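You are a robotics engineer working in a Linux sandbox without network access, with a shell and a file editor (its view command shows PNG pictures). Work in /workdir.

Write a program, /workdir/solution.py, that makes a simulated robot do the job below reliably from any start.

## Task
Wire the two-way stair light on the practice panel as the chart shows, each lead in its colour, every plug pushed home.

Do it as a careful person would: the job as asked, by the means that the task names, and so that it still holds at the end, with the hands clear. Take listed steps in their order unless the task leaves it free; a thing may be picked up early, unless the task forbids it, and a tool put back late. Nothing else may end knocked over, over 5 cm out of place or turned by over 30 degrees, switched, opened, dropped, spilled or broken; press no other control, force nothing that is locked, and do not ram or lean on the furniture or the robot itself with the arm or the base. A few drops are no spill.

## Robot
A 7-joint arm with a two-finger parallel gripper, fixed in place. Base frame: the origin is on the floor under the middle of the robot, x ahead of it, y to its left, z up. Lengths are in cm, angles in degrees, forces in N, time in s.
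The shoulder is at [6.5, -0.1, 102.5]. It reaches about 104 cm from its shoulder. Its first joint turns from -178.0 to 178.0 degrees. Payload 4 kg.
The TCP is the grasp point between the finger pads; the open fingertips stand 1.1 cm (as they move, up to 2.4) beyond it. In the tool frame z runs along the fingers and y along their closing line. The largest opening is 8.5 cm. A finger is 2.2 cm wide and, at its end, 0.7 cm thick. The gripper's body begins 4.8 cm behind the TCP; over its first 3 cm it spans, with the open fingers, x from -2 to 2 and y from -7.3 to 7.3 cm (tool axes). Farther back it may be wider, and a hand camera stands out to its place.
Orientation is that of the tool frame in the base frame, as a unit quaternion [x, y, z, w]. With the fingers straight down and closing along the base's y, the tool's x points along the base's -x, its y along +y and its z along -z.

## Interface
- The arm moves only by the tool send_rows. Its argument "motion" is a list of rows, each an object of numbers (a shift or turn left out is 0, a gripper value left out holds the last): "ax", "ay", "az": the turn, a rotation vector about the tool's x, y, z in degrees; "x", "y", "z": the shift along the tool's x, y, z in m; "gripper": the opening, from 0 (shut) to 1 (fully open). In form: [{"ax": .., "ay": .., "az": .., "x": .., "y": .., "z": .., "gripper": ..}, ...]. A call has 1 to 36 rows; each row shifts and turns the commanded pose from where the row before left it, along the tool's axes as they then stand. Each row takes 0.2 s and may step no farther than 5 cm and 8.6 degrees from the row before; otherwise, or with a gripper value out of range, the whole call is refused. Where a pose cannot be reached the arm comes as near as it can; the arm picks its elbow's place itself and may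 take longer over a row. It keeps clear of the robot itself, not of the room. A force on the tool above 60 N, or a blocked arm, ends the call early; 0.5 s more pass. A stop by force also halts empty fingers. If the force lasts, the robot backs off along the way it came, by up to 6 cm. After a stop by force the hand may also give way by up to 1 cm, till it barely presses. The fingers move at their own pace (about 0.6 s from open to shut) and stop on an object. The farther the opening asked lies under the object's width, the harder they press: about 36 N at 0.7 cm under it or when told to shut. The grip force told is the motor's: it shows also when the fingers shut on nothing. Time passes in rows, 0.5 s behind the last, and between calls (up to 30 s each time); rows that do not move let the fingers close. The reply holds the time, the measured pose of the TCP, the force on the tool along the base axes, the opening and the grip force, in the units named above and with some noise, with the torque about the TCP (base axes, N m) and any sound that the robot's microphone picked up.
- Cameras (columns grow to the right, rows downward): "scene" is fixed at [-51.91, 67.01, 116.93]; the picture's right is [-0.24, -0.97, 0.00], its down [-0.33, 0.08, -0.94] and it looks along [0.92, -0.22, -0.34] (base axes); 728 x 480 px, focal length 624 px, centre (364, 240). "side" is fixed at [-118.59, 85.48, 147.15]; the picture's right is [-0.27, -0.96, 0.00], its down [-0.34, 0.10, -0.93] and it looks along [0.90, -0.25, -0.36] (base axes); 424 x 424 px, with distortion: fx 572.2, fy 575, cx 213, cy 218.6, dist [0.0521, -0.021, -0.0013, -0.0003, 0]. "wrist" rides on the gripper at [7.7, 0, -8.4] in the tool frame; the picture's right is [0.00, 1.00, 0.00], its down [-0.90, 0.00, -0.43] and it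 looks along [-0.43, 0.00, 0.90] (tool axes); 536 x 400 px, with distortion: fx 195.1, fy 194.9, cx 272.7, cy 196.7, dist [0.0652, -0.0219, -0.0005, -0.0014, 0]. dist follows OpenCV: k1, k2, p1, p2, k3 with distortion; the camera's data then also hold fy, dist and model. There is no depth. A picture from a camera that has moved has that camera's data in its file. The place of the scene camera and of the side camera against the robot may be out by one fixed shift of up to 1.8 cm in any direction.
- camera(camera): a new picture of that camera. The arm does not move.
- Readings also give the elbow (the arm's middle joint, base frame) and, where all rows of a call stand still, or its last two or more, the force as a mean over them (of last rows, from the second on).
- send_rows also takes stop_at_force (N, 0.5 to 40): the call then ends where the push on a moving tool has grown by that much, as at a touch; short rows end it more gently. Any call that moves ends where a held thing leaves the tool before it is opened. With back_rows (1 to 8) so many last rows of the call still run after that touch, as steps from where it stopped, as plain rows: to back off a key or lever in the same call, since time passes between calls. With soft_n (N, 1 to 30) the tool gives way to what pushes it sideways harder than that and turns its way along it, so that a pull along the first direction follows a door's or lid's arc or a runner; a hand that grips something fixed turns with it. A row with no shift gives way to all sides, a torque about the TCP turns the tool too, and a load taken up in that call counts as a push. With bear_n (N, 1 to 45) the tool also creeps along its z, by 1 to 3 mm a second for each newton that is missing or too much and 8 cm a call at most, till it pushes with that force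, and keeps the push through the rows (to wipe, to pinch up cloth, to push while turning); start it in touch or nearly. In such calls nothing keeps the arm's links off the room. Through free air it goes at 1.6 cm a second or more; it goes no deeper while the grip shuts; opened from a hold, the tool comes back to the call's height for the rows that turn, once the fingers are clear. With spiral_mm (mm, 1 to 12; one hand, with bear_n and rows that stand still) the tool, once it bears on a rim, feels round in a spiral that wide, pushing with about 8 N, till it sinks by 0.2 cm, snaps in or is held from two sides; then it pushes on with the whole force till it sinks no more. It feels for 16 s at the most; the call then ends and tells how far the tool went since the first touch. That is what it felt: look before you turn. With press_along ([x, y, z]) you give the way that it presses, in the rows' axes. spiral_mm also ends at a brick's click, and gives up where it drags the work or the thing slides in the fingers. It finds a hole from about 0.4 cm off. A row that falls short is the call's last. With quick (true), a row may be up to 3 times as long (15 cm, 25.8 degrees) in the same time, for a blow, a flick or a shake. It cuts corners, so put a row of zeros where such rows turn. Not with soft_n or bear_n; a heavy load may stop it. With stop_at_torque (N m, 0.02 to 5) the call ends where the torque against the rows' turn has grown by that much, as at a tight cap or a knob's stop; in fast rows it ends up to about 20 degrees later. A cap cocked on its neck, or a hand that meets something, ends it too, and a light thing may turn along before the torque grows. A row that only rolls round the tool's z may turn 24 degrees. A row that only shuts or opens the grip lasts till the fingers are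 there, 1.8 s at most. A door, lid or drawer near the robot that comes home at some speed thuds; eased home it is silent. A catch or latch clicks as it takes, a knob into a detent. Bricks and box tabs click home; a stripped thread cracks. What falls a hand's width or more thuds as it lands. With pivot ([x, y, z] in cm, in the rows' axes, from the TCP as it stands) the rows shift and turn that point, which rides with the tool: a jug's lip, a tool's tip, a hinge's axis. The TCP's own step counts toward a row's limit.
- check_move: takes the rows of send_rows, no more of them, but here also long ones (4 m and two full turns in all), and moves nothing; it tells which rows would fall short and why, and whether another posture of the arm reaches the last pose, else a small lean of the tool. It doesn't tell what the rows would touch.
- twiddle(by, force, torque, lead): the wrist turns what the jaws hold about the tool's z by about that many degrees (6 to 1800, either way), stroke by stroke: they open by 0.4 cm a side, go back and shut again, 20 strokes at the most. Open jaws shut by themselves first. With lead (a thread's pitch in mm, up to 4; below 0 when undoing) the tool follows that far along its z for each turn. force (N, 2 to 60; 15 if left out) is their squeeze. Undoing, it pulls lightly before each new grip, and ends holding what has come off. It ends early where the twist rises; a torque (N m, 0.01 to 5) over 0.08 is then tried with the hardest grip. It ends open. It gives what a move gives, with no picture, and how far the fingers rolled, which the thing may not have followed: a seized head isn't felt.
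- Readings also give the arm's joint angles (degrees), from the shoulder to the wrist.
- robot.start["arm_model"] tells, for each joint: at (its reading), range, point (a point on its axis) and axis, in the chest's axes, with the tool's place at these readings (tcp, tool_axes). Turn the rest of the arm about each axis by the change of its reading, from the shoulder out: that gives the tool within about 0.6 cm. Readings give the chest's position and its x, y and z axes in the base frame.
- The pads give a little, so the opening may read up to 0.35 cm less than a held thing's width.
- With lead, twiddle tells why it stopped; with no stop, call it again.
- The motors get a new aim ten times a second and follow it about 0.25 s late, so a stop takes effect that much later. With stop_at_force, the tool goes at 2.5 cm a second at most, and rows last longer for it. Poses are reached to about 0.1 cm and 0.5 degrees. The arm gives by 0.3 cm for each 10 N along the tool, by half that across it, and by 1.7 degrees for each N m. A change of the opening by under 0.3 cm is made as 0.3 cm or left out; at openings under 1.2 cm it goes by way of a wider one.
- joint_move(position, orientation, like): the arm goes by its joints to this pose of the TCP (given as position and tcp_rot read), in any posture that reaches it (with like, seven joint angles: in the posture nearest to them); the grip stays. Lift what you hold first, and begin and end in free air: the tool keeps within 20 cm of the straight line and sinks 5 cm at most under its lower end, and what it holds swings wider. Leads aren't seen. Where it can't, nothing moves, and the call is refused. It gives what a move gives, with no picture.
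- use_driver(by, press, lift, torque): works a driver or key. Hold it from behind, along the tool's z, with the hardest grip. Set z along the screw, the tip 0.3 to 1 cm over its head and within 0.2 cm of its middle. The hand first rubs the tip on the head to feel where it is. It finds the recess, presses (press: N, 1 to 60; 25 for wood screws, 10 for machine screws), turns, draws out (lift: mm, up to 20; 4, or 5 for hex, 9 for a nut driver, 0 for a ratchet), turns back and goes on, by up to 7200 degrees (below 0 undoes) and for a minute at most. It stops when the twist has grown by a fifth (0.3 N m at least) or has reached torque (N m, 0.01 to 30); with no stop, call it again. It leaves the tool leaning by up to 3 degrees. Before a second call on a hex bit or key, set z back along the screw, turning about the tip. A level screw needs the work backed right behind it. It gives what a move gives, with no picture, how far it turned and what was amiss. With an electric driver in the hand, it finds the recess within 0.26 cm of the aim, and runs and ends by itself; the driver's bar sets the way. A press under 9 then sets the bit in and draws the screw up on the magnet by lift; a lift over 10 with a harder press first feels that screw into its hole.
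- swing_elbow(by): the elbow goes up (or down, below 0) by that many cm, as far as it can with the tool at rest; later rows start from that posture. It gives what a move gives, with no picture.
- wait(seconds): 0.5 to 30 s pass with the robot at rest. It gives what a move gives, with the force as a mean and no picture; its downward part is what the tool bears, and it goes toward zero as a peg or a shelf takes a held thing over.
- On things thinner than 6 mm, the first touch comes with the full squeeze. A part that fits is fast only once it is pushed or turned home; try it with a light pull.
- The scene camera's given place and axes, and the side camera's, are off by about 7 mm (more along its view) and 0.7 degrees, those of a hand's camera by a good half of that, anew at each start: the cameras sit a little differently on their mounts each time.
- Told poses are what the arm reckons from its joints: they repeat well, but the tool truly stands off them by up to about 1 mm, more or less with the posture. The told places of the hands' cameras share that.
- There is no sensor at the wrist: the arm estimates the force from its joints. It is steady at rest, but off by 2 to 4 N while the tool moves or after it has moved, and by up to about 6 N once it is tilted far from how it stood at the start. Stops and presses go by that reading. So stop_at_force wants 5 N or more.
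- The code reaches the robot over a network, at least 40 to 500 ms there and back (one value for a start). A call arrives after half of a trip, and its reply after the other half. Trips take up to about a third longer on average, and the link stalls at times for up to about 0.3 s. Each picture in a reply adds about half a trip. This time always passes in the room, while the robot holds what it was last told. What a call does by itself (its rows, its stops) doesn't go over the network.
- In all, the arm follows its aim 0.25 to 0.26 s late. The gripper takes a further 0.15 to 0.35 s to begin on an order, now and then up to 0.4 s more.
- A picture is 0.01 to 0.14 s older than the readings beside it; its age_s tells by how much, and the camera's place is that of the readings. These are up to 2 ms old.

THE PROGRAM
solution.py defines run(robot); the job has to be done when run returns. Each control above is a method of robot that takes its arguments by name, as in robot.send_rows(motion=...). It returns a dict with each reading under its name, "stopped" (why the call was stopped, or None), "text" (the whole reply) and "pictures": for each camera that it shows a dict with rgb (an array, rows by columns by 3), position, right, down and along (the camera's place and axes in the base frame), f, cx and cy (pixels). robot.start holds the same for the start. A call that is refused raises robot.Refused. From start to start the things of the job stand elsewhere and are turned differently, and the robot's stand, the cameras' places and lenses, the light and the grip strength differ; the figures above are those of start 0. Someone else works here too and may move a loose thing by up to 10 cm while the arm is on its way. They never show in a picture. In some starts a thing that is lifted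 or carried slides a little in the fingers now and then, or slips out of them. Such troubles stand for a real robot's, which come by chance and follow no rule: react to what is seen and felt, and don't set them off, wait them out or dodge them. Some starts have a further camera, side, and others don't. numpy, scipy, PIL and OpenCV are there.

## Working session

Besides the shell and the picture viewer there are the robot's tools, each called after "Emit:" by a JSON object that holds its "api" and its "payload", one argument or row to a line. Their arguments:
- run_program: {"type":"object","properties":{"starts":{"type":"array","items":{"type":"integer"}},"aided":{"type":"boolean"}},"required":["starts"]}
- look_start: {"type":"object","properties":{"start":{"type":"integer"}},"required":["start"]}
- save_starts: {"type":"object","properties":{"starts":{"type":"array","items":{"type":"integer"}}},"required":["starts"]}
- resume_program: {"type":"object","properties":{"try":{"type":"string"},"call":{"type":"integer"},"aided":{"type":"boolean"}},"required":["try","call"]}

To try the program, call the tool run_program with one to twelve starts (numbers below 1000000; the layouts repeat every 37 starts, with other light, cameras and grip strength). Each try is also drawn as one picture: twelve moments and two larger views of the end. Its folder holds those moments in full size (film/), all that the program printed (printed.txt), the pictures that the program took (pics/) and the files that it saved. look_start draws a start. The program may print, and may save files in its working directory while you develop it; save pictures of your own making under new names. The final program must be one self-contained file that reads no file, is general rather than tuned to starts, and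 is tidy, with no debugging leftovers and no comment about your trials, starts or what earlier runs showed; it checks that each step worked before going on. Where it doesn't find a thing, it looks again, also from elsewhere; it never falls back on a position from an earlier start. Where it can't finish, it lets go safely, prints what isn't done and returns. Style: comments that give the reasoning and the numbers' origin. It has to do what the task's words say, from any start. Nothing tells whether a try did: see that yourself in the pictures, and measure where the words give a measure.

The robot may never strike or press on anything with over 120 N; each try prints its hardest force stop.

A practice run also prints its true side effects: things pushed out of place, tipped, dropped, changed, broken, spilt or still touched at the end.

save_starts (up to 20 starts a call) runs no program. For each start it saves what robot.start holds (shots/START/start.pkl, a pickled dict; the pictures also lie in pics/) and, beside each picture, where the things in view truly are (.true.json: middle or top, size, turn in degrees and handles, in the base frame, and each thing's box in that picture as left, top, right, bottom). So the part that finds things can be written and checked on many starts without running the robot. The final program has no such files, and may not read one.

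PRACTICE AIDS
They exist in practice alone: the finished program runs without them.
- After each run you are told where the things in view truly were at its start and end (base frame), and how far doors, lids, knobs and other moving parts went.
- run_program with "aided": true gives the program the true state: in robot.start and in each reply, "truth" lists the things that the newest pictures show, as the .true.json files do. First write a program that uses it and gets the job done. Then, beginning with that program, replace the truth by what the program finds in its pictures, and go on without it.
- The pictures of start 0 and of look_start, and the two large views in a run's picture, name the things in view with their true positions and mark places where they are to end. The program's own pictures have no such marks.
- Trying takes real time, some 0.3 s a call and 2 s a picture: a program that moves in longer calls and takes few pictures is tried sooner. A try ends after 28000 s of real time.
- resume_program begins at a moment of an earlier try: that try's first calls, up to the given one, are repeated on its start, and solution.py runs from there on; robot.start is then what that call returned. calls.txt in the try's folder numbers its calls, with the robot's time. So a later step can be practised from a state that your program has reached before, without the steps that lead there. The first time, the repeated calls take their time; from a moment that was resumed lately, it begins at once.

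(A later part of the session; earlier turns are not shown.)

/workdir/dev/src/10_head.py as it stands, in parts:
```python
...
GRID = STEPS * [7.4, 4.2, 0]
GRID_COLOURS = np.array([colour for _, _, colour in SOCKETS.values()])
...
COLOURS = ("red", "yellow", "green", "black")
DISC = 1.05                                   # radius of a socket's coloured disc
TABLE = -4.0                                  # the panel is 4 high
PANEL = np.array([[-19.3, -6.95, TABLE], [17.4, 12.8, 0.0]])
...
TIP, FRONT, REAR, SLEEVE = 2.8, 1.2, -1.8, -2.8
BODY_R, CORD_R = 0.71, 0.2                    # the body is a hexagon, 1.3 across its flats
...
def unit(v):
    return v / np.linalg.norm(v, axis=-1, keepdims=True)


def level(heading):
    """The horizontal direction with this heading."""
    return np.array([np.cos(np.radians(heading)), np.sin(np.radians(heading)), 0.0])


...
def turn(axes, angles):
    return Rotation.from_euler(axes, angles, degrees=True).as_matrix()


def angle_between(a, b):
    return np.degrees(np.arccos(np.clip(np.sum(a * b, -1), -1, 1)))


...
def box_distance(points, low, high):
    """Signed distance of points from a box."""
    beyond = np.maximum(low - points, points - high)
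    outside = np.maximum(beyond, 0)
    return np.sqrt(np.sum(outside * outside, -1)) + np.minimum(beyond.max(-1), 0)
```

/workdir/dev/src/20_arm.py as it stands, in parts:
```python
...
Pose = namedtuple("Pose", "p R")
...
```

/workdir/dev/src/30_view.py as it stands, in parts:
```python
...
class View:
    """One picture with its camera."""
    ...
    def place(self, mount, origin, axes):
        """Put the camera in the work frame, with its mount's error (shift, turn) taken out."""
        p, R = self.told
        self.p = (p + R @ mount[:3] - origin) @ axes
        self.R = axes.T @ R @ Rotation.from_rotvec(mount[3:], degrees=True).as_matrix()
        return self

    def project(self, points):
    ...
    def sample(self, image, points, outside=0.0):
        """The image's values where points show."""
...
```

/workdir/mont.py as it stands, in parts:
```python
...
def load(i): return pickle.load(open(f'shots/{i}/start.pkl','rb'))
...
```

View /workdir/v/a.png

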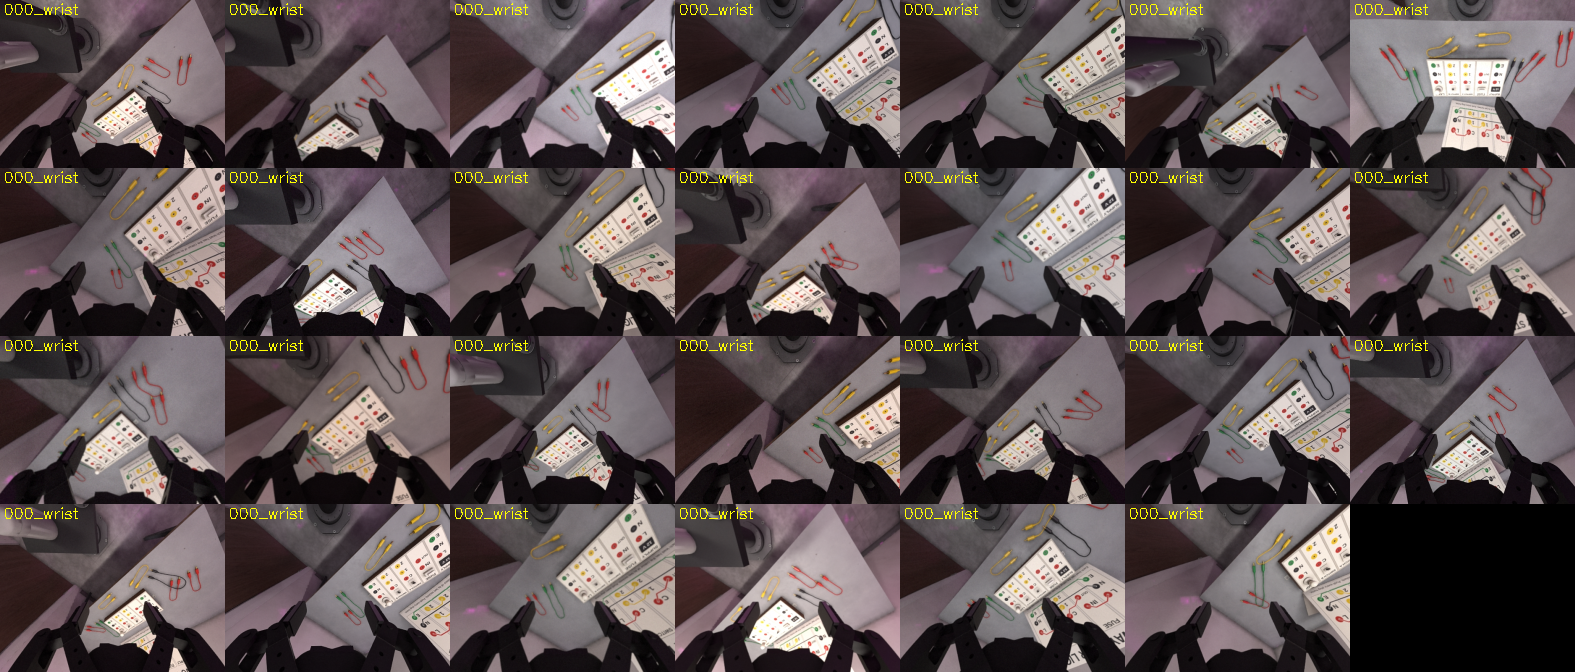

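View /workdir/v/b.png

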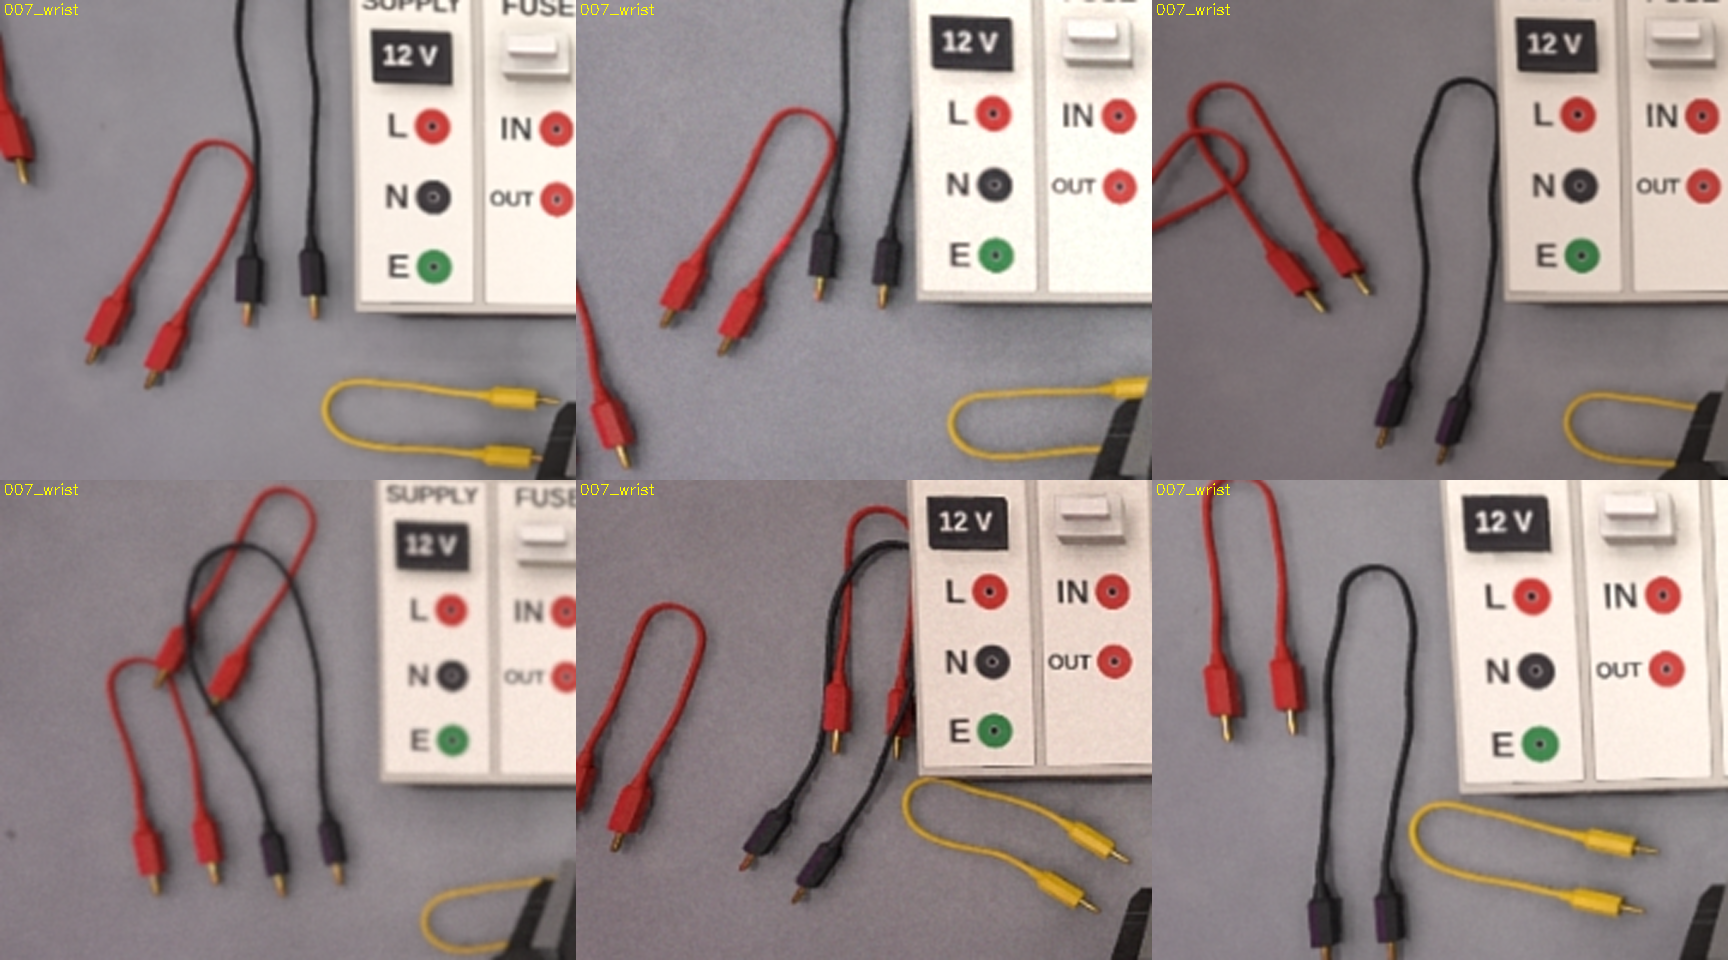

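```bash
cd /workdir/dev; cat > off.py <<'EOF'
# offline helpers
import glob, pickle, json, sys, time
for f in sorted(glob.glob('/workdir/dev/src/*.py')): exec(compile(open(f).read(),f,'exec'))
np.set_printoptions(precision=2, suppress=True, linewidth=200)
def mkview(d):
    v=View.__new__(View); v.__dict__.update(d); v.told=Pose(*v.told); return v
def survey(s):
    vs,mount,o,h=pickle.load(open(f'/workdir/runs/008_start{s}/views.pkl','rb'))
    return [mkview(d).place(mount,o,turn('Z',h)) for d in vs],o,h
def truth(s,o,h):
    out={}
    for f in glob.glob(f'/workdir/shots/{s}/pics/*.true.json'):
        d=json.load(open(f)); d=d if isinstance(d,list) else d.get('things',d)
        for t in d:
            if 'plug' in t['name']: out[tuple(t['middle'])]=(t['name'].split()[0],(np.array(t['middle'])-o)@turn('Z',h),level(t['turn']-90-h))
    return list(out.values())
EOF
head -c 600 ../shots/5/pics/000_wrist.true.json; echo
```

```text
{"time_s": 0.0, "things": [{"name": "red patch lead", "centre": [25.0, 62.1, 74.3], "corners": [[18.7, 61.9, 74.6], [20.1, 58.1, 74.6], [30.0, 62.5, 74.2], [29.1, 65.3, 74.2]], "top_z": 74.7, "box": [351, 215, 373, 240]}, {"name": "red patch plug", "centre": [16.2, 60.9, 74.6], "size": [1.3, 1.3, 5.6], "yaw": -69.0, "tilt": 90, "foot_top_z": [74.0, 75.3], "box": [362, 196, 370, 215]}, {"name": "red patch plug", "centre": [17.7, 57.2, 74.6], "size": [1.3, 1.3, 5.6], "yaw": -69.0, "tilt": 90, "foot_top_z": [74.0, 75.3], "box": [346, 201, 353, 219]}, {"name": "red patch lead", "centre": [22.9, 82
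```

```bash
cd /workdir/dev; sed -i "s/t\['middle'\]/t['centre']/g; s/t\['turn'\]/t['yaw']/" off.py; cat > t1.py <<'EOF'
from off import *
for s in (5,6,9,13,17,26):
    vs,o,h=survey(s); T=truth(s,o,h)
    g=np.array([(x,y,-4) for x in np.arange(-36,37,2.) for y in np.arange(-17,13,2.) if abs(x)>23 or y<-10])
    gs=[]
    for v in vs:
        uv=v.project(g); ok=(uv[:,1]<210)&(uv[:,1]>2)&(abs(uv[:,0]-268)<265)
        gs.append(np.median(v.sample(v.rgb.astype(np.float32),g[ok]),0))
    grey=np.median(gs,0); print(s,'grey',grey,'lev',np.array(gs).mean(1).round())
    out={}
    for v in vs:
        im=v.rgb.astype(np.float32)/grey.astype(np.float32)
        pts=[(c,p) for c,p,a in T]+[(c+'pin',p+2*a) for c,p,a in T]+[(c+'disc',p+[.7,0,0]) for c,p in zip(GRID_COLOURS,GRID)]+[('white',np.array([-7,-4.,0]))]+([('side',np.array([0,-6.95,-2.]))] if v.p[1]<-15 else [])
        for c,p in pts:
            uv=v.project(p)
            if 3<uv[1]<210 and 3<uv[0]<532: out.setdefault(str(c),[]).append(v.sample(im,p[None])[0])
    print('  ',*[f'{c}{np.median(x,0)}' for c,x in out.items()])
EOF
python t1.py
```

```text
5 grey [135.16 129.99 132.66] lev [141. 127. 135. 139. 118. 123. 130. 140.]
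   red[1.27 0.4  0.36] redpin[0.97 0.83 0.56] reddisc[1.36 0.43 0.39] blackdisc[0.42 0.4  0.4 ] yellowdisc[1.59 1.36 0.39] greendisc[0.45 0.96 0.55] white[1.87 1.86 1.74] yellow[1.52 1.26 0.35] yellowpin[0.85 0.69 0.49] side[0.39 0.3  0.26]
6 grey [148.22 142.78 147.93] lev [147. 154. 150. 136. 146. 147. 140. 132.]
   red[1.18 0.35 0.32] redpin[0.84 0.66 0.47] reddisc[1.35 0.44 0.39] blackdisc[0.41 0.41 0.41] yellowdisc[1.68 1.44 0.41] greendisc[0.45 0.96 0.55] white[1.7  1.76 1.65] yellow[1.54 1.33 0.31] yellowpin[0.9  0.76 0.5 ] side[0.33 0.23 0.2 ]
9 grey [132.73 124.11 125.13] lev [121. 135. 129. 123. 127. 122. 129. 127.]
   red[1.21 0.33 0.3 ] redpin[1.05 0.91 0.6 ] reddisc[1.38 0.43 0.38] blackdisc[0.41 0.38 0.38] yellowdisc[1.71 1.45 0.38] greendisc[0.44 0.98 0.54] white[1.77 1.76 1.64] yellow[1.72 1.43 0.33] yellowpin[0.88 0.71 0.47] side[0.37 0.27 0.22]
13 grey [132.18 123.52 125.83] lev [136. 117. 126. 120. 118. 129. 138. 141.]
   red[1.28 0.4  0.36] redpin[0.87 0.72 0.46] reddisc[1.36 0.53 0.48] blackdisc[0.5  0.48 0.46] yellowdisc[1.67 1.44 0.5 ] greendisc[0.56 1.02 0.62] white[1.75 1.75 1.64] yellow[1.56 1.29 0.35] yellowpin[0.8  0.67 0.51] side[0.4  0.3  0.27]
17 grey [139.7  129.25 129.87] lev [124. 133. 134. 127. 137. 143. 133. 116.]
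   red[1.2  0.36 0.34] redpin[0.79 0.65 0.42] reddisc[1.35 0.4  0.37] blackdisc[0.4  0.37 0.38] yellowdisc[1.64 1.38 0.36] greendisc[0.41 0.94 0.53] white[1.75 1.72 1.61] yellow[1.55 1.27 0.36] yellowpin[0.92 0.78 0.52] side[0.31 0.23 0.21]
26 grey [139.05 132.72 135.88] lev [140. 135. 161. 137. 127. 131. 138. 132.]
   red[1.26 0.35 0.32] yellow[1.54 1.29 0.42] redpin[1.   0.88 0.62] reddisc[1.39 0.43 0.38] blackdisc[0.44 0.41 0.41] yellowdisc[1.64 1.4  0.33] greendisc[0.45 0.97 0.55] white[1.73 1.72 1.6 ] yellowpin[0.78 0.62 0.44] side[0.35 0.27 0.23]
```

```bash
cd /workdir/dev; cat > src/40_plugs.py <<'EOF'
# ---------------------------------------------------------------- plugs and cords
Plug = namedtuple("Plug", "colour p axis quality")     # axis points toward the pin


class Sight(View):
    """A placed picture of the hand camera, sorted into the leads' four colours.

    For each colour, `share` is how much of a pixel it covers, `known` is 0 where the picture
    cannot tell (own fingers, a like-coloured background, a lead of another colour in the way)
    and `inside` is the signed distance, in pixels, from the colour's outline.
    """

    def analyse(self):
        height, width = self.rgb.shape[:2]
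        columns, rows = np.meshgrid(np.arange(width, dtype=float), np.arange(height, dtype=float))
        rays = self.rays(np.c_[columns.ravel(), rows.ravel()]).reshape(height, width, 3)
        self.pixel_rays = rays.astype(np.float32)
        # The fingertips begin at row 216, and the linkages fall away to both sides.
        clear = rows < 212 + 0.6 * np.maximum(abs(columns - self.centre[0]) - 50, 0)

        slabs = (PANEL[:, None, None] - self.p) / np.where(rays == 0, 1e-9, rays)
        enter, leave = slabs.min(0).max(-1), slabs.max(0).min(-1)
        on_panel = (enter < leave) & (enter > 0)
        to_table = (TABLE - self.p[2]) / np.minimum(rays[..., 2], -1e-3)
        self.range = np.where(on_panel, enter, to_table).astype(np.float32)
        hit = self.p + rays * self.range[..., None]
        on_top = on_panel & (hit[..., 2] > -0.02)
        on_table = ~on_panel & (abs(hit[..., 0]) < 48) & (abs(hit[..., 1] + 3) < 16)

        # Exposure and cast change, so colours count against the table's grey; the panel's
        # white is 1.75 times that.
        image = cv2.GaussianBlur(self.rgb.astype(np.float32), (0, 0), 0.6)
        plain = np.concatenate([image[on_table & clear], image[on_top & clear] / [1.75, 1.75, 1.63]])
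        image /= np.median(plain if len(plain) > 500 else image[clear], 0).astype(np.float32)
        r, g, b = image.transpose(2, 0, 1)
        # Against that grey, (r - g, g - b) is (0.89, 0.03) for red, (0.26, 0.94) for yellow and
        # (-0.5, 0.4) for green. Each mix below is 1 for its colour and 0 for the other two.
        u, v = r - g, g - b
        strength = {"red": (u - 0.28 * abs(v)) / 0.88,
                    "yellow": np.minimum(v / 0.94, (v + 0.8 * u) / 1.15) - 0.12,
                    "green": np.minimum(0.28 * v - u, 3 * v) / 0.61}
        self.share = {}
        for colour, value in strength.items():
            full = np.maximum(cv2.dilate(value, np.ones((7, 7))), 0.55)   # allows for shade
            self.share[colour] = np.clip((value / full - 0.2) / 0.55, 0, 1)
        coloured = np.maximum.reduce(list(self.share.values()))
        light = image.max(2)
        around = cv2.morphologyEx(light, cv2.MORPH_CLOSE, np.ones((25, 25)))
        self.share["black"] = np.clip(
            (0.8 - light / np.clip(around, 0.75, 1.4)) / 0.3, 0, 1) * (1 - coloured)

        gaps = np.linalg.norm(hit[on_top][:, None, :2] - GRID[:, :2], axis=-1)
        discs = {}
        for colour in COLOURS:
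            discs[colour] = np.zeros_like(on_top)
            discs[colour][on_top] = gaps[:, GRID_COLOURS == colour].min(1, initial=9) < DISC + 0.25
        dark = cv2.dilate(((on_panel & ~on_top) | (around < 0.62)).astype(np.uint8), np.ones((3, 3)))
        discs["black"] |= dark > 0
        leads = {c: cv2.dilate(((self.share[c] > 0.5) & ~discs[c]).astype(np.uint8), np.ones((3, 3)))
                 for c in COLOURS}
        self.known, self.inside = {}, {}
        for colour, share in self.share.items():
            hidden = np.any([leads[c] for c in COLOURS if c != colour], 0) & (share < 0.5)
            known = clear & ~discs[colour] & ~hidden
            mask = ((share > 0.5) | ~known).astype(np.uint8)
            inward = cv2.distanceTransform(mask, cv2.DIST_L2, 3)
            outward = cv2.distanceTransform(1 - (mask & known), cv2.DIST_L2, 3)
            self.known[colour] = known.astype(np.float32)
            self.inside[colour] = np.where(mask & known, inward - 0.5, 0.5 - outward)
        return self

    def depth_in(self, colour, points):
        """How deep (cm) points lie in the colour's outline, and whether the picture can tell."""
        distance = np.linalg.norm(points - self.p, axis=-1)
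        inside, known, reach = np.moveaxis(self.sample(
            np.dstack([self.inside[colour], self.known[colour], self.range]), points), -1, 0)
        return inside * distance / self.focal[0], (known > 0.5) & (distance < reach + 0.5)


def depths(sights, colour, points):
    return map(np.array, zip(*(sight.depth_in(colour, points) for sight in sights)))


def carve(sights, colour, low, high):
    """Cells of 0.4 cm that show in this colour from all sides, and how thick the thing is there."""
    cells = np.mgrid[tuple(slice(a, b, 1.6) for a, b in zip(low, high))].reshape(3, -1).T
    halves = np.array(list(itertools.product((-0.25, 0.25), repeat=3)))
    for size in (1.6, 0.8, 0.4):
        if size < 1.6:
            cells = (cells[:, None] + 2 * size * halves).reshape(-1, 3)
        cells = cells[(box_distance(cells, *PANEL) > 0.2 - size / 2) & (cells[:, 2] > TABLE)]
        if not len(cells):
            return cells, np.zeros(0), np.zeros(0, int)
        depth, known = depths(sights, colour, cells)
        agree = np.sum(known & (depth > 0.1 - 0.8 * size), 0)
        # One of many views may be blocked by something unforeseen, such as the lamp.
        keep = (agree >= 2) & (known.sum(0) - agree <= agree // 3)
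        cells, depth, known, agree = cells[keep], depth[:, keep], known[:, keep], agree[keep]
    thickness = np.sum(known * np.clip(depth, -0.1, 0.6), 0) / (known.sum(0) + 0.3)
    return cells, thickness, np.where(known.sum(0) == agree, agree, 0)


class Outline:
    """The pixels round one place in all sights, to lay a plug's outline over."""

    # From, to and radius of body, sleeve and the cord's first, straight stretch.
    PARTS = ((REAR, FRONT, BODY_R), (SLEEVE, REAR, 0.37), (SLEEVE - 1.0, SLEEVE, CORD_R))

    def __init__(self, sights, colour, place):
        self.colour, parts = colour, []
        for index, sight in enumerate(sights):
            distance = np.linalg.norm(place - sight.p)
            near = sight.pixel_rays @ unit(place - sight.p).astype(np.float32) > np.cos(5 / distance)
            near &= (sight.known[colour] > 0) & (sight.range > distance - 2.5)
            # Only pixels on or beside the colour can steer the fit; the rest are thinned out.
            close = sight.inside[colour] > -1.0 * sight.focal[0] / distance
            sparse = np.zeros_like(near)
            sparse[::2, ::2] = True
            near &= close | sparse
            n, size = near.sum(), distance / sight.focal[0]
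            parts.append((sight.pixel_rays[near], np.tile(sight.p, (n, 1)), sight.share[colour][near],
                          np.full(n, size), np.where(close[near], size, 2 * size), np.full(n, index)))
        self.rays, self.eyes, self.share, self.size, self.weight, self.sight = map(
            np.concatenate, zip(*parts))

    def beyond(self, p, axis):
        """How far each pixel's ray passes outside the plug."""
        sine = self.rays @ axis
        cosine = np.sqrt(np.maximum(1 - sine * sine, 1e-6))
        offset = self.eyes - p
        across = abs(np.einsum("ij,ij->i", offset, np.cross(self.rays, axis))) / cosine
        along = (offset @ axis - sine * np.einsum("ij,ij->i", offset, self.rays)) / cosine
        distances = []
        for rear, front, radius in self.PARTS:
            # A cylinder shows as a band with half an ellipse at each end.
            past = abs(along - (rear + front) / 2 * cosine) - (front - rear) / 2 * cosine
            flat = np.maximum(abs(sine), 0.15)
            x, y = np.maximum(past, 0) / flat, across
            rim = np.hypot(x, y) + 1e-9
            end = (rim - radius) * rim / (np.hypot(x / flat, y) + 1e-9)
            distances.append(np.where(past > 0, end, np.maximum(y - radius, past - radius * flat)))
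        return np.min(distances, 0)

    def cover(self, p, axis):
        return 0.5 - 0.5 * np.tanh(self.beyond(p, axis) / self.size * 1.2)

    def gain(self, p, axis):
        """The area that the plug explains, less the area it wrongly claims."""
        cover = self.cover(p, axis)
        return np.sum(self.weight ** 2 * cover * (2 * self.share - cover))

    def fit(self, p, axis, rounds=14):
        sideways = np.linalg.svd(axis[None])[2][1:]

        def plug(x):
            return p + x[:3], unit(axis + x[3:] @ sideways / 2)

        x = least_squares(lambda x: np.r_[(self.cover(*plug(x - 1)) - self.share) * self.weight,
                                          0.03 * (x - 1)],
                          np.ones(5), diff_step=0.01, max_nfev=rounds, xtol=2e-3).x
        return plug(x - 1)

    def judge(self, p, axis):
        """A plug fills its outline in at least two views and leaves the margin round it empty."""
        cover, beyond, area = self.cover(p, axis), self.beyond(p, axis), self.weight ** 2
        margin = area * (abs(beyond - 0.5) < 0.2)
        if np.sum(np.bincount(self.sight, area * cover) > 1.3) < 2:
            return Plug(self.colour, p, axis, 0.0)
        quality = self.gain(p, axis) / (area @ cover ** 2) - 0.5 * margin @ self.share / margin.sum()
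        return Plug(self.colour, p, axis, quality)


def sphere(n):
    """n directions, evenly spread (the sunflower pattern)."""
    z = np.linspace(-1, 1, n)
    around = np.arange(n) * np.pi * (3 - np.sqrt(5))
    return np.c_[np.sqrt(1 - z * z)[:, None] * np.c_[np.cos(around), np.sin(around)], z]


def plug_at(sights, colour, place):
    """The plug that best explains a thick spot."""
    axes = sphere(400)
    steps = np.arange(-4.8, 4.9, 0.4)
    depth, known = depths(sights, colour, place + axes[:, None] * steps[:, None])
    scores, shifts = [], np.arange(-1.2, 1.7, 0.4)
    for shift in shifts:
        s = steps - shift
        # Thick along the body, thin along the cord, and nothing beyond the pin.
        want = np.interp(s, [REAR - 0.3, REAR + 0.6, FRONT - 0.6, FRONT], [0.25, 0.6, 0.6, 0.0])
        fits = np.where(s < FRONT, np.minimum(depth - want, 0), 0.4 * np.minimum(-depth, 0))
        fits = np.where(known, np.maximum(fits, -0.6), -0.1) * (abs(s + 0.3) < 3.6)
        scores.append(fits.sum((0, 2)))
    scores = np.array(scores)
    outline, guesses = Outline(sights, colour, place), []
    for _ in range(3):
        i, j = np.unravel_index(scores.argmax(), scores.shape)
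        guesses.append(outline.fit(place + shifts[i] * axes[j], axes[j], 7))
        scores[:, axes @ axes[j] > 0.75] = -1e9
    p, axis = max(guesses, key=lambda guess: outline.gain(*guess))
    both_ways = outline.fit(p, axis), outline.fit(p + (FRONT + REAR) * axis, -axis)
    return outline.judge(*max(both_ways, key=lambda guess: outline.gain(*guess)))


def along_plug(plug, stations):
    return plug.p + np.multiply.outer(stations, plug.axis)


def find_plugs(sights, colour, cells, thickness, fixed=()):
    """All plugs of a colour among carved cells, but for those known to be fixed in sockets."""
    body = np.linspace(REAR, FRONT, 7)

    def away_from(plug, points, gap):
        return np.linalg.norm(points[:, None] - along_plug(plug, body), axis=-1).min(1) > gap

    spots = cells[np.argsort(-thickness)][:np.sum(thickness > 0.3)]
    spots = spots[box_distance(spots, *PANEL) > 0.3]
    for plug in fixed:
        spots = spots[away_from(plug, spots, 1.1)]
    plugs = []
    for _ in range(16):
        if not len(spots):
            break
        plug = plug_at(sights, colour, spots[0])
        spots = spots[np.linalg.norm(spots - spots[0], axis=1) > 1.3]
        ends = along_plug(plug, [REAR, FRONT])
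        solid = min(ends[:, 2].min() - TABLE, box_distance(ends, *PANEL).min()) < -0.4
        if plug.quality > 0.5 and not solid and all(
                away_from(other, plug.p[None], 1.0)[0] for other in [*plugs, *fixed]):
            plugs.append(plug)
            spots = spots[away_from(plug, spots, 1.1)]
    return plugs


EOF
cat > t2.py <<'EOF'
from off import *
def draw(v,plugs,cloud=None,sc=2):
    im=cv2.resize(v.rgb[:,:,::-1],None,fx=sc,fy=sc,interpolation=cv2.INTER_CUBIC)
    if cloud is not None:
        for q in v.project(cloud): cv2.circle(im,tuple(int(x) for x in (q+.5)*sc),0,(255,255,0))
    for p in plugs:
        q=((v.project(along_plug(p,[SLEEVE,TIP]))+.5)*sc).astype(int); cv2.line(im,tuple(map(int,q[0])),tuple(map(int,q[1])),(255,0,0),1); cv2.circle(im,tuple(map(int,q[1])),3,(255,0,255),1)
    return im
if __name__=='__main__':
  for s in map(int,sys.argv[1:]):
    vs,o,h=survey(s); T=truth(s,o,h); t0=time.time()
    for v in vs: v.__class__=Sight; v.analyse()
    print(s,'analyse',round(time.time()-t0,1)); allp=[]
    for c in COLOURS:
        t0=time.time(); cells,th,n=carve(vs,c,(-55,-26,-3.6),(55,32,4)); t1=time.time(); pl=find_plugs(vs,c,cells,th); allp+=pl
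        out=[]
        for p in pl:
            m=[(np.linalg.norm(p.p-q),q,a) for cc,q,a in T if cc==c]
            if m: d,q,a=min(m,key=lambda x:x[0]); e=p.p-q; out.append('q%.2f ax%.2f lat%.2f z%.2f a%.0f'%(p.quality,e@a,np.cross(a,e)[2],e[2],angle_between(a,p.axis)))
            else: out.append('q%.2f %s el%.0f'%(p.quality,p.p.round(1),np.degrees(np.arcsin(p.axis[2]))))
        print('  ',c,len(cells),'t %.1f %.1f'%(t1-t0,time.time()-t1),' | '.join(out))
    cv2.imwrite(f'/workdir/v/s{s}.png',np.vstack([draw(vs[k],allp)[:560] for k in (0,1,5)]))
EOF
python t2.py 5 9 13 17
```

```text
5 analyse 1.2
   red 2035 t 0.0 6.1 q0.99 ax-0.29 lat-0.01 z-0.00 a0 | q0.91 ax-0.47 lat0.05 z0.02 a2 | q0.99 ax-0.26 lat0.00 z-0.03 a1 | q0.97 ax-0.25 lat0.03 z-0.02 a0 | q1.00 ax-0.30 lat0.07 z-0.11 a2 | q0.86 ax-0.48 lat0.04 z-0.02 a3 | q0.86 ax-0.48 lat0.81 z0.63 a29
   yellow 3050 t 0.0 5.4 q0.73 ax-0.30 lat-0.00 z0.19 a0 | q0.76 ax-0.11 lat0.03 z-0.02 a1 | q0.76 ax-0.21 lat-0.05 z-0.20 a4 | q0.75 ax-0.15 lat0.07 z-0.05 a6 | q0.88 ax11.93 lat-34.23 z4.81 a79 | q0.99 ax6.35 lat35.07 z5.09 a98 | q0.54 ax-12.90 lat-0.85 z-0.88 a88
   green 3001 t 0.0 5.2 q0.88 [-16.9  18.6   2. ] el53 | q0.96 [ 24.9 -13.   -3.4] el0 | q0.99 [ 29.1 -13.4  -3.6] el-3 | q0.69 [14.4 24.9  1.5] el21 | q0.90 [29.6 -2.5 -3.6] el2
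   black 5118 t 0.1 8.0 q0.78 [-16.7   7.5   0.1] el-12 | q1.17 [-28.2  -4.9  -3.5] el-1 | q0.60 [-19.6   0.1  -3. ] el11 | q0.95 [-24.1  -4.5  -3.5] el1 | q0.60 [-47.2   4.1  -3.6] el-4 | q0.65 [17.7 10.2 -2.7] el25 | q0.51 [-25.5  -5.6  -1. ] el-13 | q0.88 [-37.   -7.9  -3.9] el2 | q0.68 [-20.8  -5.9   0.7] el7
9 analyse 1.2
   red 2983 t 0.0 7.4 q0.89 ax-0.29 lat-0.02 z-0.13 a2 | q0.91 ax-0.50 lat-0.04 z-0.28 a7 | q0.91 ax-0.33 lat0.04 z-0.13 a4 | q0.81 ax0.12 lat0.64 z0.59 a85 | q1.15 ax1.63 lat-0.03 z0.62 a166 | q1.15 ax0.39 lat-0.20 z-0.12 a170 | q0.92 ax-0.38 lat-0.16 z-0.03 a2 | q0.66 ax2.12 lat-3.66 z3.61 a16 | q0.69 ax-9.92 lat0.63 z-0.23 a159
   yellow 2849 t 0.0 4.8 q1.00 ax-16.01 lat-29.92 z5.23 a88 | q0.81 ax-0.18 lat-0.02 z-0.14 a1 | q0.87 ax-8.76 lat-33.32 z5.12 a70 | q0.83 ax-0.15 lat-0.03 z-0.14 a1 | q0.87 ax-0.08 lat0.07 z-0.17 a3 | q0.81 ax-0.12 lat-0.07 z-0.15 a2 | q0.60 ax-10.60 lat-40.55 z1.18 a74 | q0.67 ax-11.99 lat-44.47 z5.36 a26
   green 3949 t 0.0 6.2 q0.87 [21.4 -7.4 -3.4] el-1 | q0.93 [ 24.5 -10.   -3.4] el-3 | q0.93 [22.6 17.5  1.9] el57 | q0.67 [-8.2 26.7  1.4] el20 | q0.88 [32.   1.7 -3.3] el12 | q0.50 [ 21.8 -10.1  -0.1] el-20 | q0.59 [-9.1 28.8  0.4] el34 | q1.17 [-8.1 25.5  1.9] el-42
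   black 4954 t 0.0 8.0 q1.24 [-24.6 -15.   -3.2] el7 | q0.75 [-14.8   7.4   0.4] el13 | q1.21 [-28.  -13.7  -2.9] el10 | q0.95 [33.2  2.4 -3.2] el14 | q0.63 [31.3  0.7 -2. ] el-29
13 analyse 0.9
   red 3502 t 0.0 6.9 q0.96 ax-0.14 lat0.06 z0.22 a2 | q0.94 ax-0.23 lat1.75 z1.00 a115 | q0.81 ax-0.62 lat0.08 z0.15 a166 | q0.99 ax-0.22 lat-0.05 z-0.02 a5 | q0.98 ax-0.27 lat0.05 z0.04 a2 | q0.72 ax0.66 lat-0.85 z2.52 a19 | q0.75 ax-0.54 lat0.09 z0.05 a2 | q0.77 ax-0.49 lat0.02 z0.14 a0 | q0.59 ax-4.96 lat-0.16 z0.18 a177
   yellow 2577 t 0.0 4.3 q1.15 ax-24.77 lat-30.99 z5.18 a76 | q0.84 ax-0.27 lat-0.00 z0.01 a5 | q0.94 ax-17.35 lat-33.88 z5.24 a80 | q0.70 ax-0.07 lat-0.06 z0.00 a2 | q0.77 ax-0.07 lat-0.01 z-0.06 a2 | q0.75 ax-0.11 lat0.03 z-0.02 a3 | q1.07 ax-17.89 lat-35.51 z9.52 a91 | q0.68 ax-19.98 lat-40.39 z1.59 a82
   green 3469 t 0.0 3.4 q0.92 [23.  -6.9 -3.3] el1 | q1.00 [26.9 -6.  -3.4] el-1 | q1.03 [-3.9 24.   4. ] el45 | q0.90 [27.  25.4  0.9] el-13 | q0.99 [26.9 18.8  5.7] el40 | q0.67 [26.8 22.8  2.6] el52 | q1.00 [-5.2 29.9  0.9] el49
   black 4586 t 0.0 7.7 q0.79 [-33.7   2.7  -3.3] el-6 | q1.17 [-28.6 -12.1  -3.6] el-2 | q0.53 [ 3.8 -7.7 -2.2] el-17 | q0.86 [-32.1   1.1  -2. ] el21 | q0.71 [-36.2 -12.3  -3.4] el12 | q0.71 [-14.8   7.5   0.3] el14 | q0.51 [ 3.3 -8.   1.4] el49 | q0.59 [-34.3 -11.5  -1.7] el30 | q0.65 [-32.3   8.5  -3.5] el-7 | q1.15 [-24.6 -11.3  -3.6] el-1 | q0.65 [10.4 -7.6 -1.2] el16
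17 analyse 1.1
   red 3280 t 0.0 5.0 q1.03 ax-0.27 lat-0.01 z0.02 a2 | q0.79 ax-0.27 lat0.02 z0.09 a1 | q0.97 ax-0.20 lat0.07 z0.18 a0 | q0.96 ax-0.29 lat0.06 z0.12 a3 | q1.03 ax-0.31 lat0.06 z0.17 a1 | q0.91 ax-0.31 lat0.13 z-0.05 a5 | q0.69 ax1.11 lat-0.80 z3.56 a10 | q0.99 ax-31.51 lat18.42 z9.71 a130
   yellow 2517 t 0.0 4.4 q0.85 ax-0.41 lat-0.03 z-0.07 a3 | q0.91 ax-0.14 lat0.01 z-0.08 a2 | q0.85 ax-0.26 lat0.01 z0.05 a1 | q0.79 ax-15.08 lat-40.46 z5.51 a116 | q1.00 ax-7.28 lat-40.62 z5.20 a79 | q0.81 ax-0.26 lat-0.03 z0.04 a4
   green 3720 t 0.0 6.3 q0.98 [ 25.  -13.   -3.3] el-1 | q0.97 [ 21.2 -14.2  -3.3] el1 | q0.76 [-9.2 24.4  1.8] el46 | q0.66 [ 22.6 -13.2  -0.6] el-21 | q0.52 [ 19.8 -13.3  -1.8] el31 | q0.69 [21.8 27.8  1.8] el41
   black 6572 t 0.0 8.2 q0.51 [-12.8  -8.   -2.7] el-10 | q1.26 [-28.1 -12.9  -3.4] el4 | q0.59 [-21.1  -4.3  -1.2] el7 | q0.67 [-22.1  -3.7  -2.6] el-11 | q0.76 [-14.8  -7.8  -0.9] el44 | q0.79 [-15.    7.5   0.2] el8 | q1.15 [-30.9 -10.6  -3. ] el12 | q0.90 [-20.6   0.6  -2.3] el3 | q0.60 [-20.4   7.1  -3. ] el29 | q0.87 [-18.9  -7.2  -2.8] el18
```

```bash
cd /workdir/dev; cat > t3.py <<'EOF'
from t2 import *
def maps(v):
    col={'red':(0,0,255),'yellow':(0,220,220),'green':(0,220,0),'black':(255,255,255)}
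    im=sum(v.share[c][...,None]*np.array(col[c]) for c in COLOURS)
    im[...,0]+=90*(1-v.known['black']); return np.clip(im,0,255).astype(np.uint8)
if __name__=='__main__':
    rows=[]
    for s,k in ((13,1),(17,3),(9,5)):
        vs,o,h=survey(s); v=vs[k]; v.__class__=Sight; v.analyse()
        rows.append(np.hstack([v.rgb[:240,:,::-1],maps(v)[:240]]))
    cv2.imwrite('../v/a.png',cv2.resize(np.vstack(rows),None,fx=1.6,fy=1.6,interpolation=cv2.INTER_CUBIC))
EOF
python t3.py
```

```text
(no output)
```

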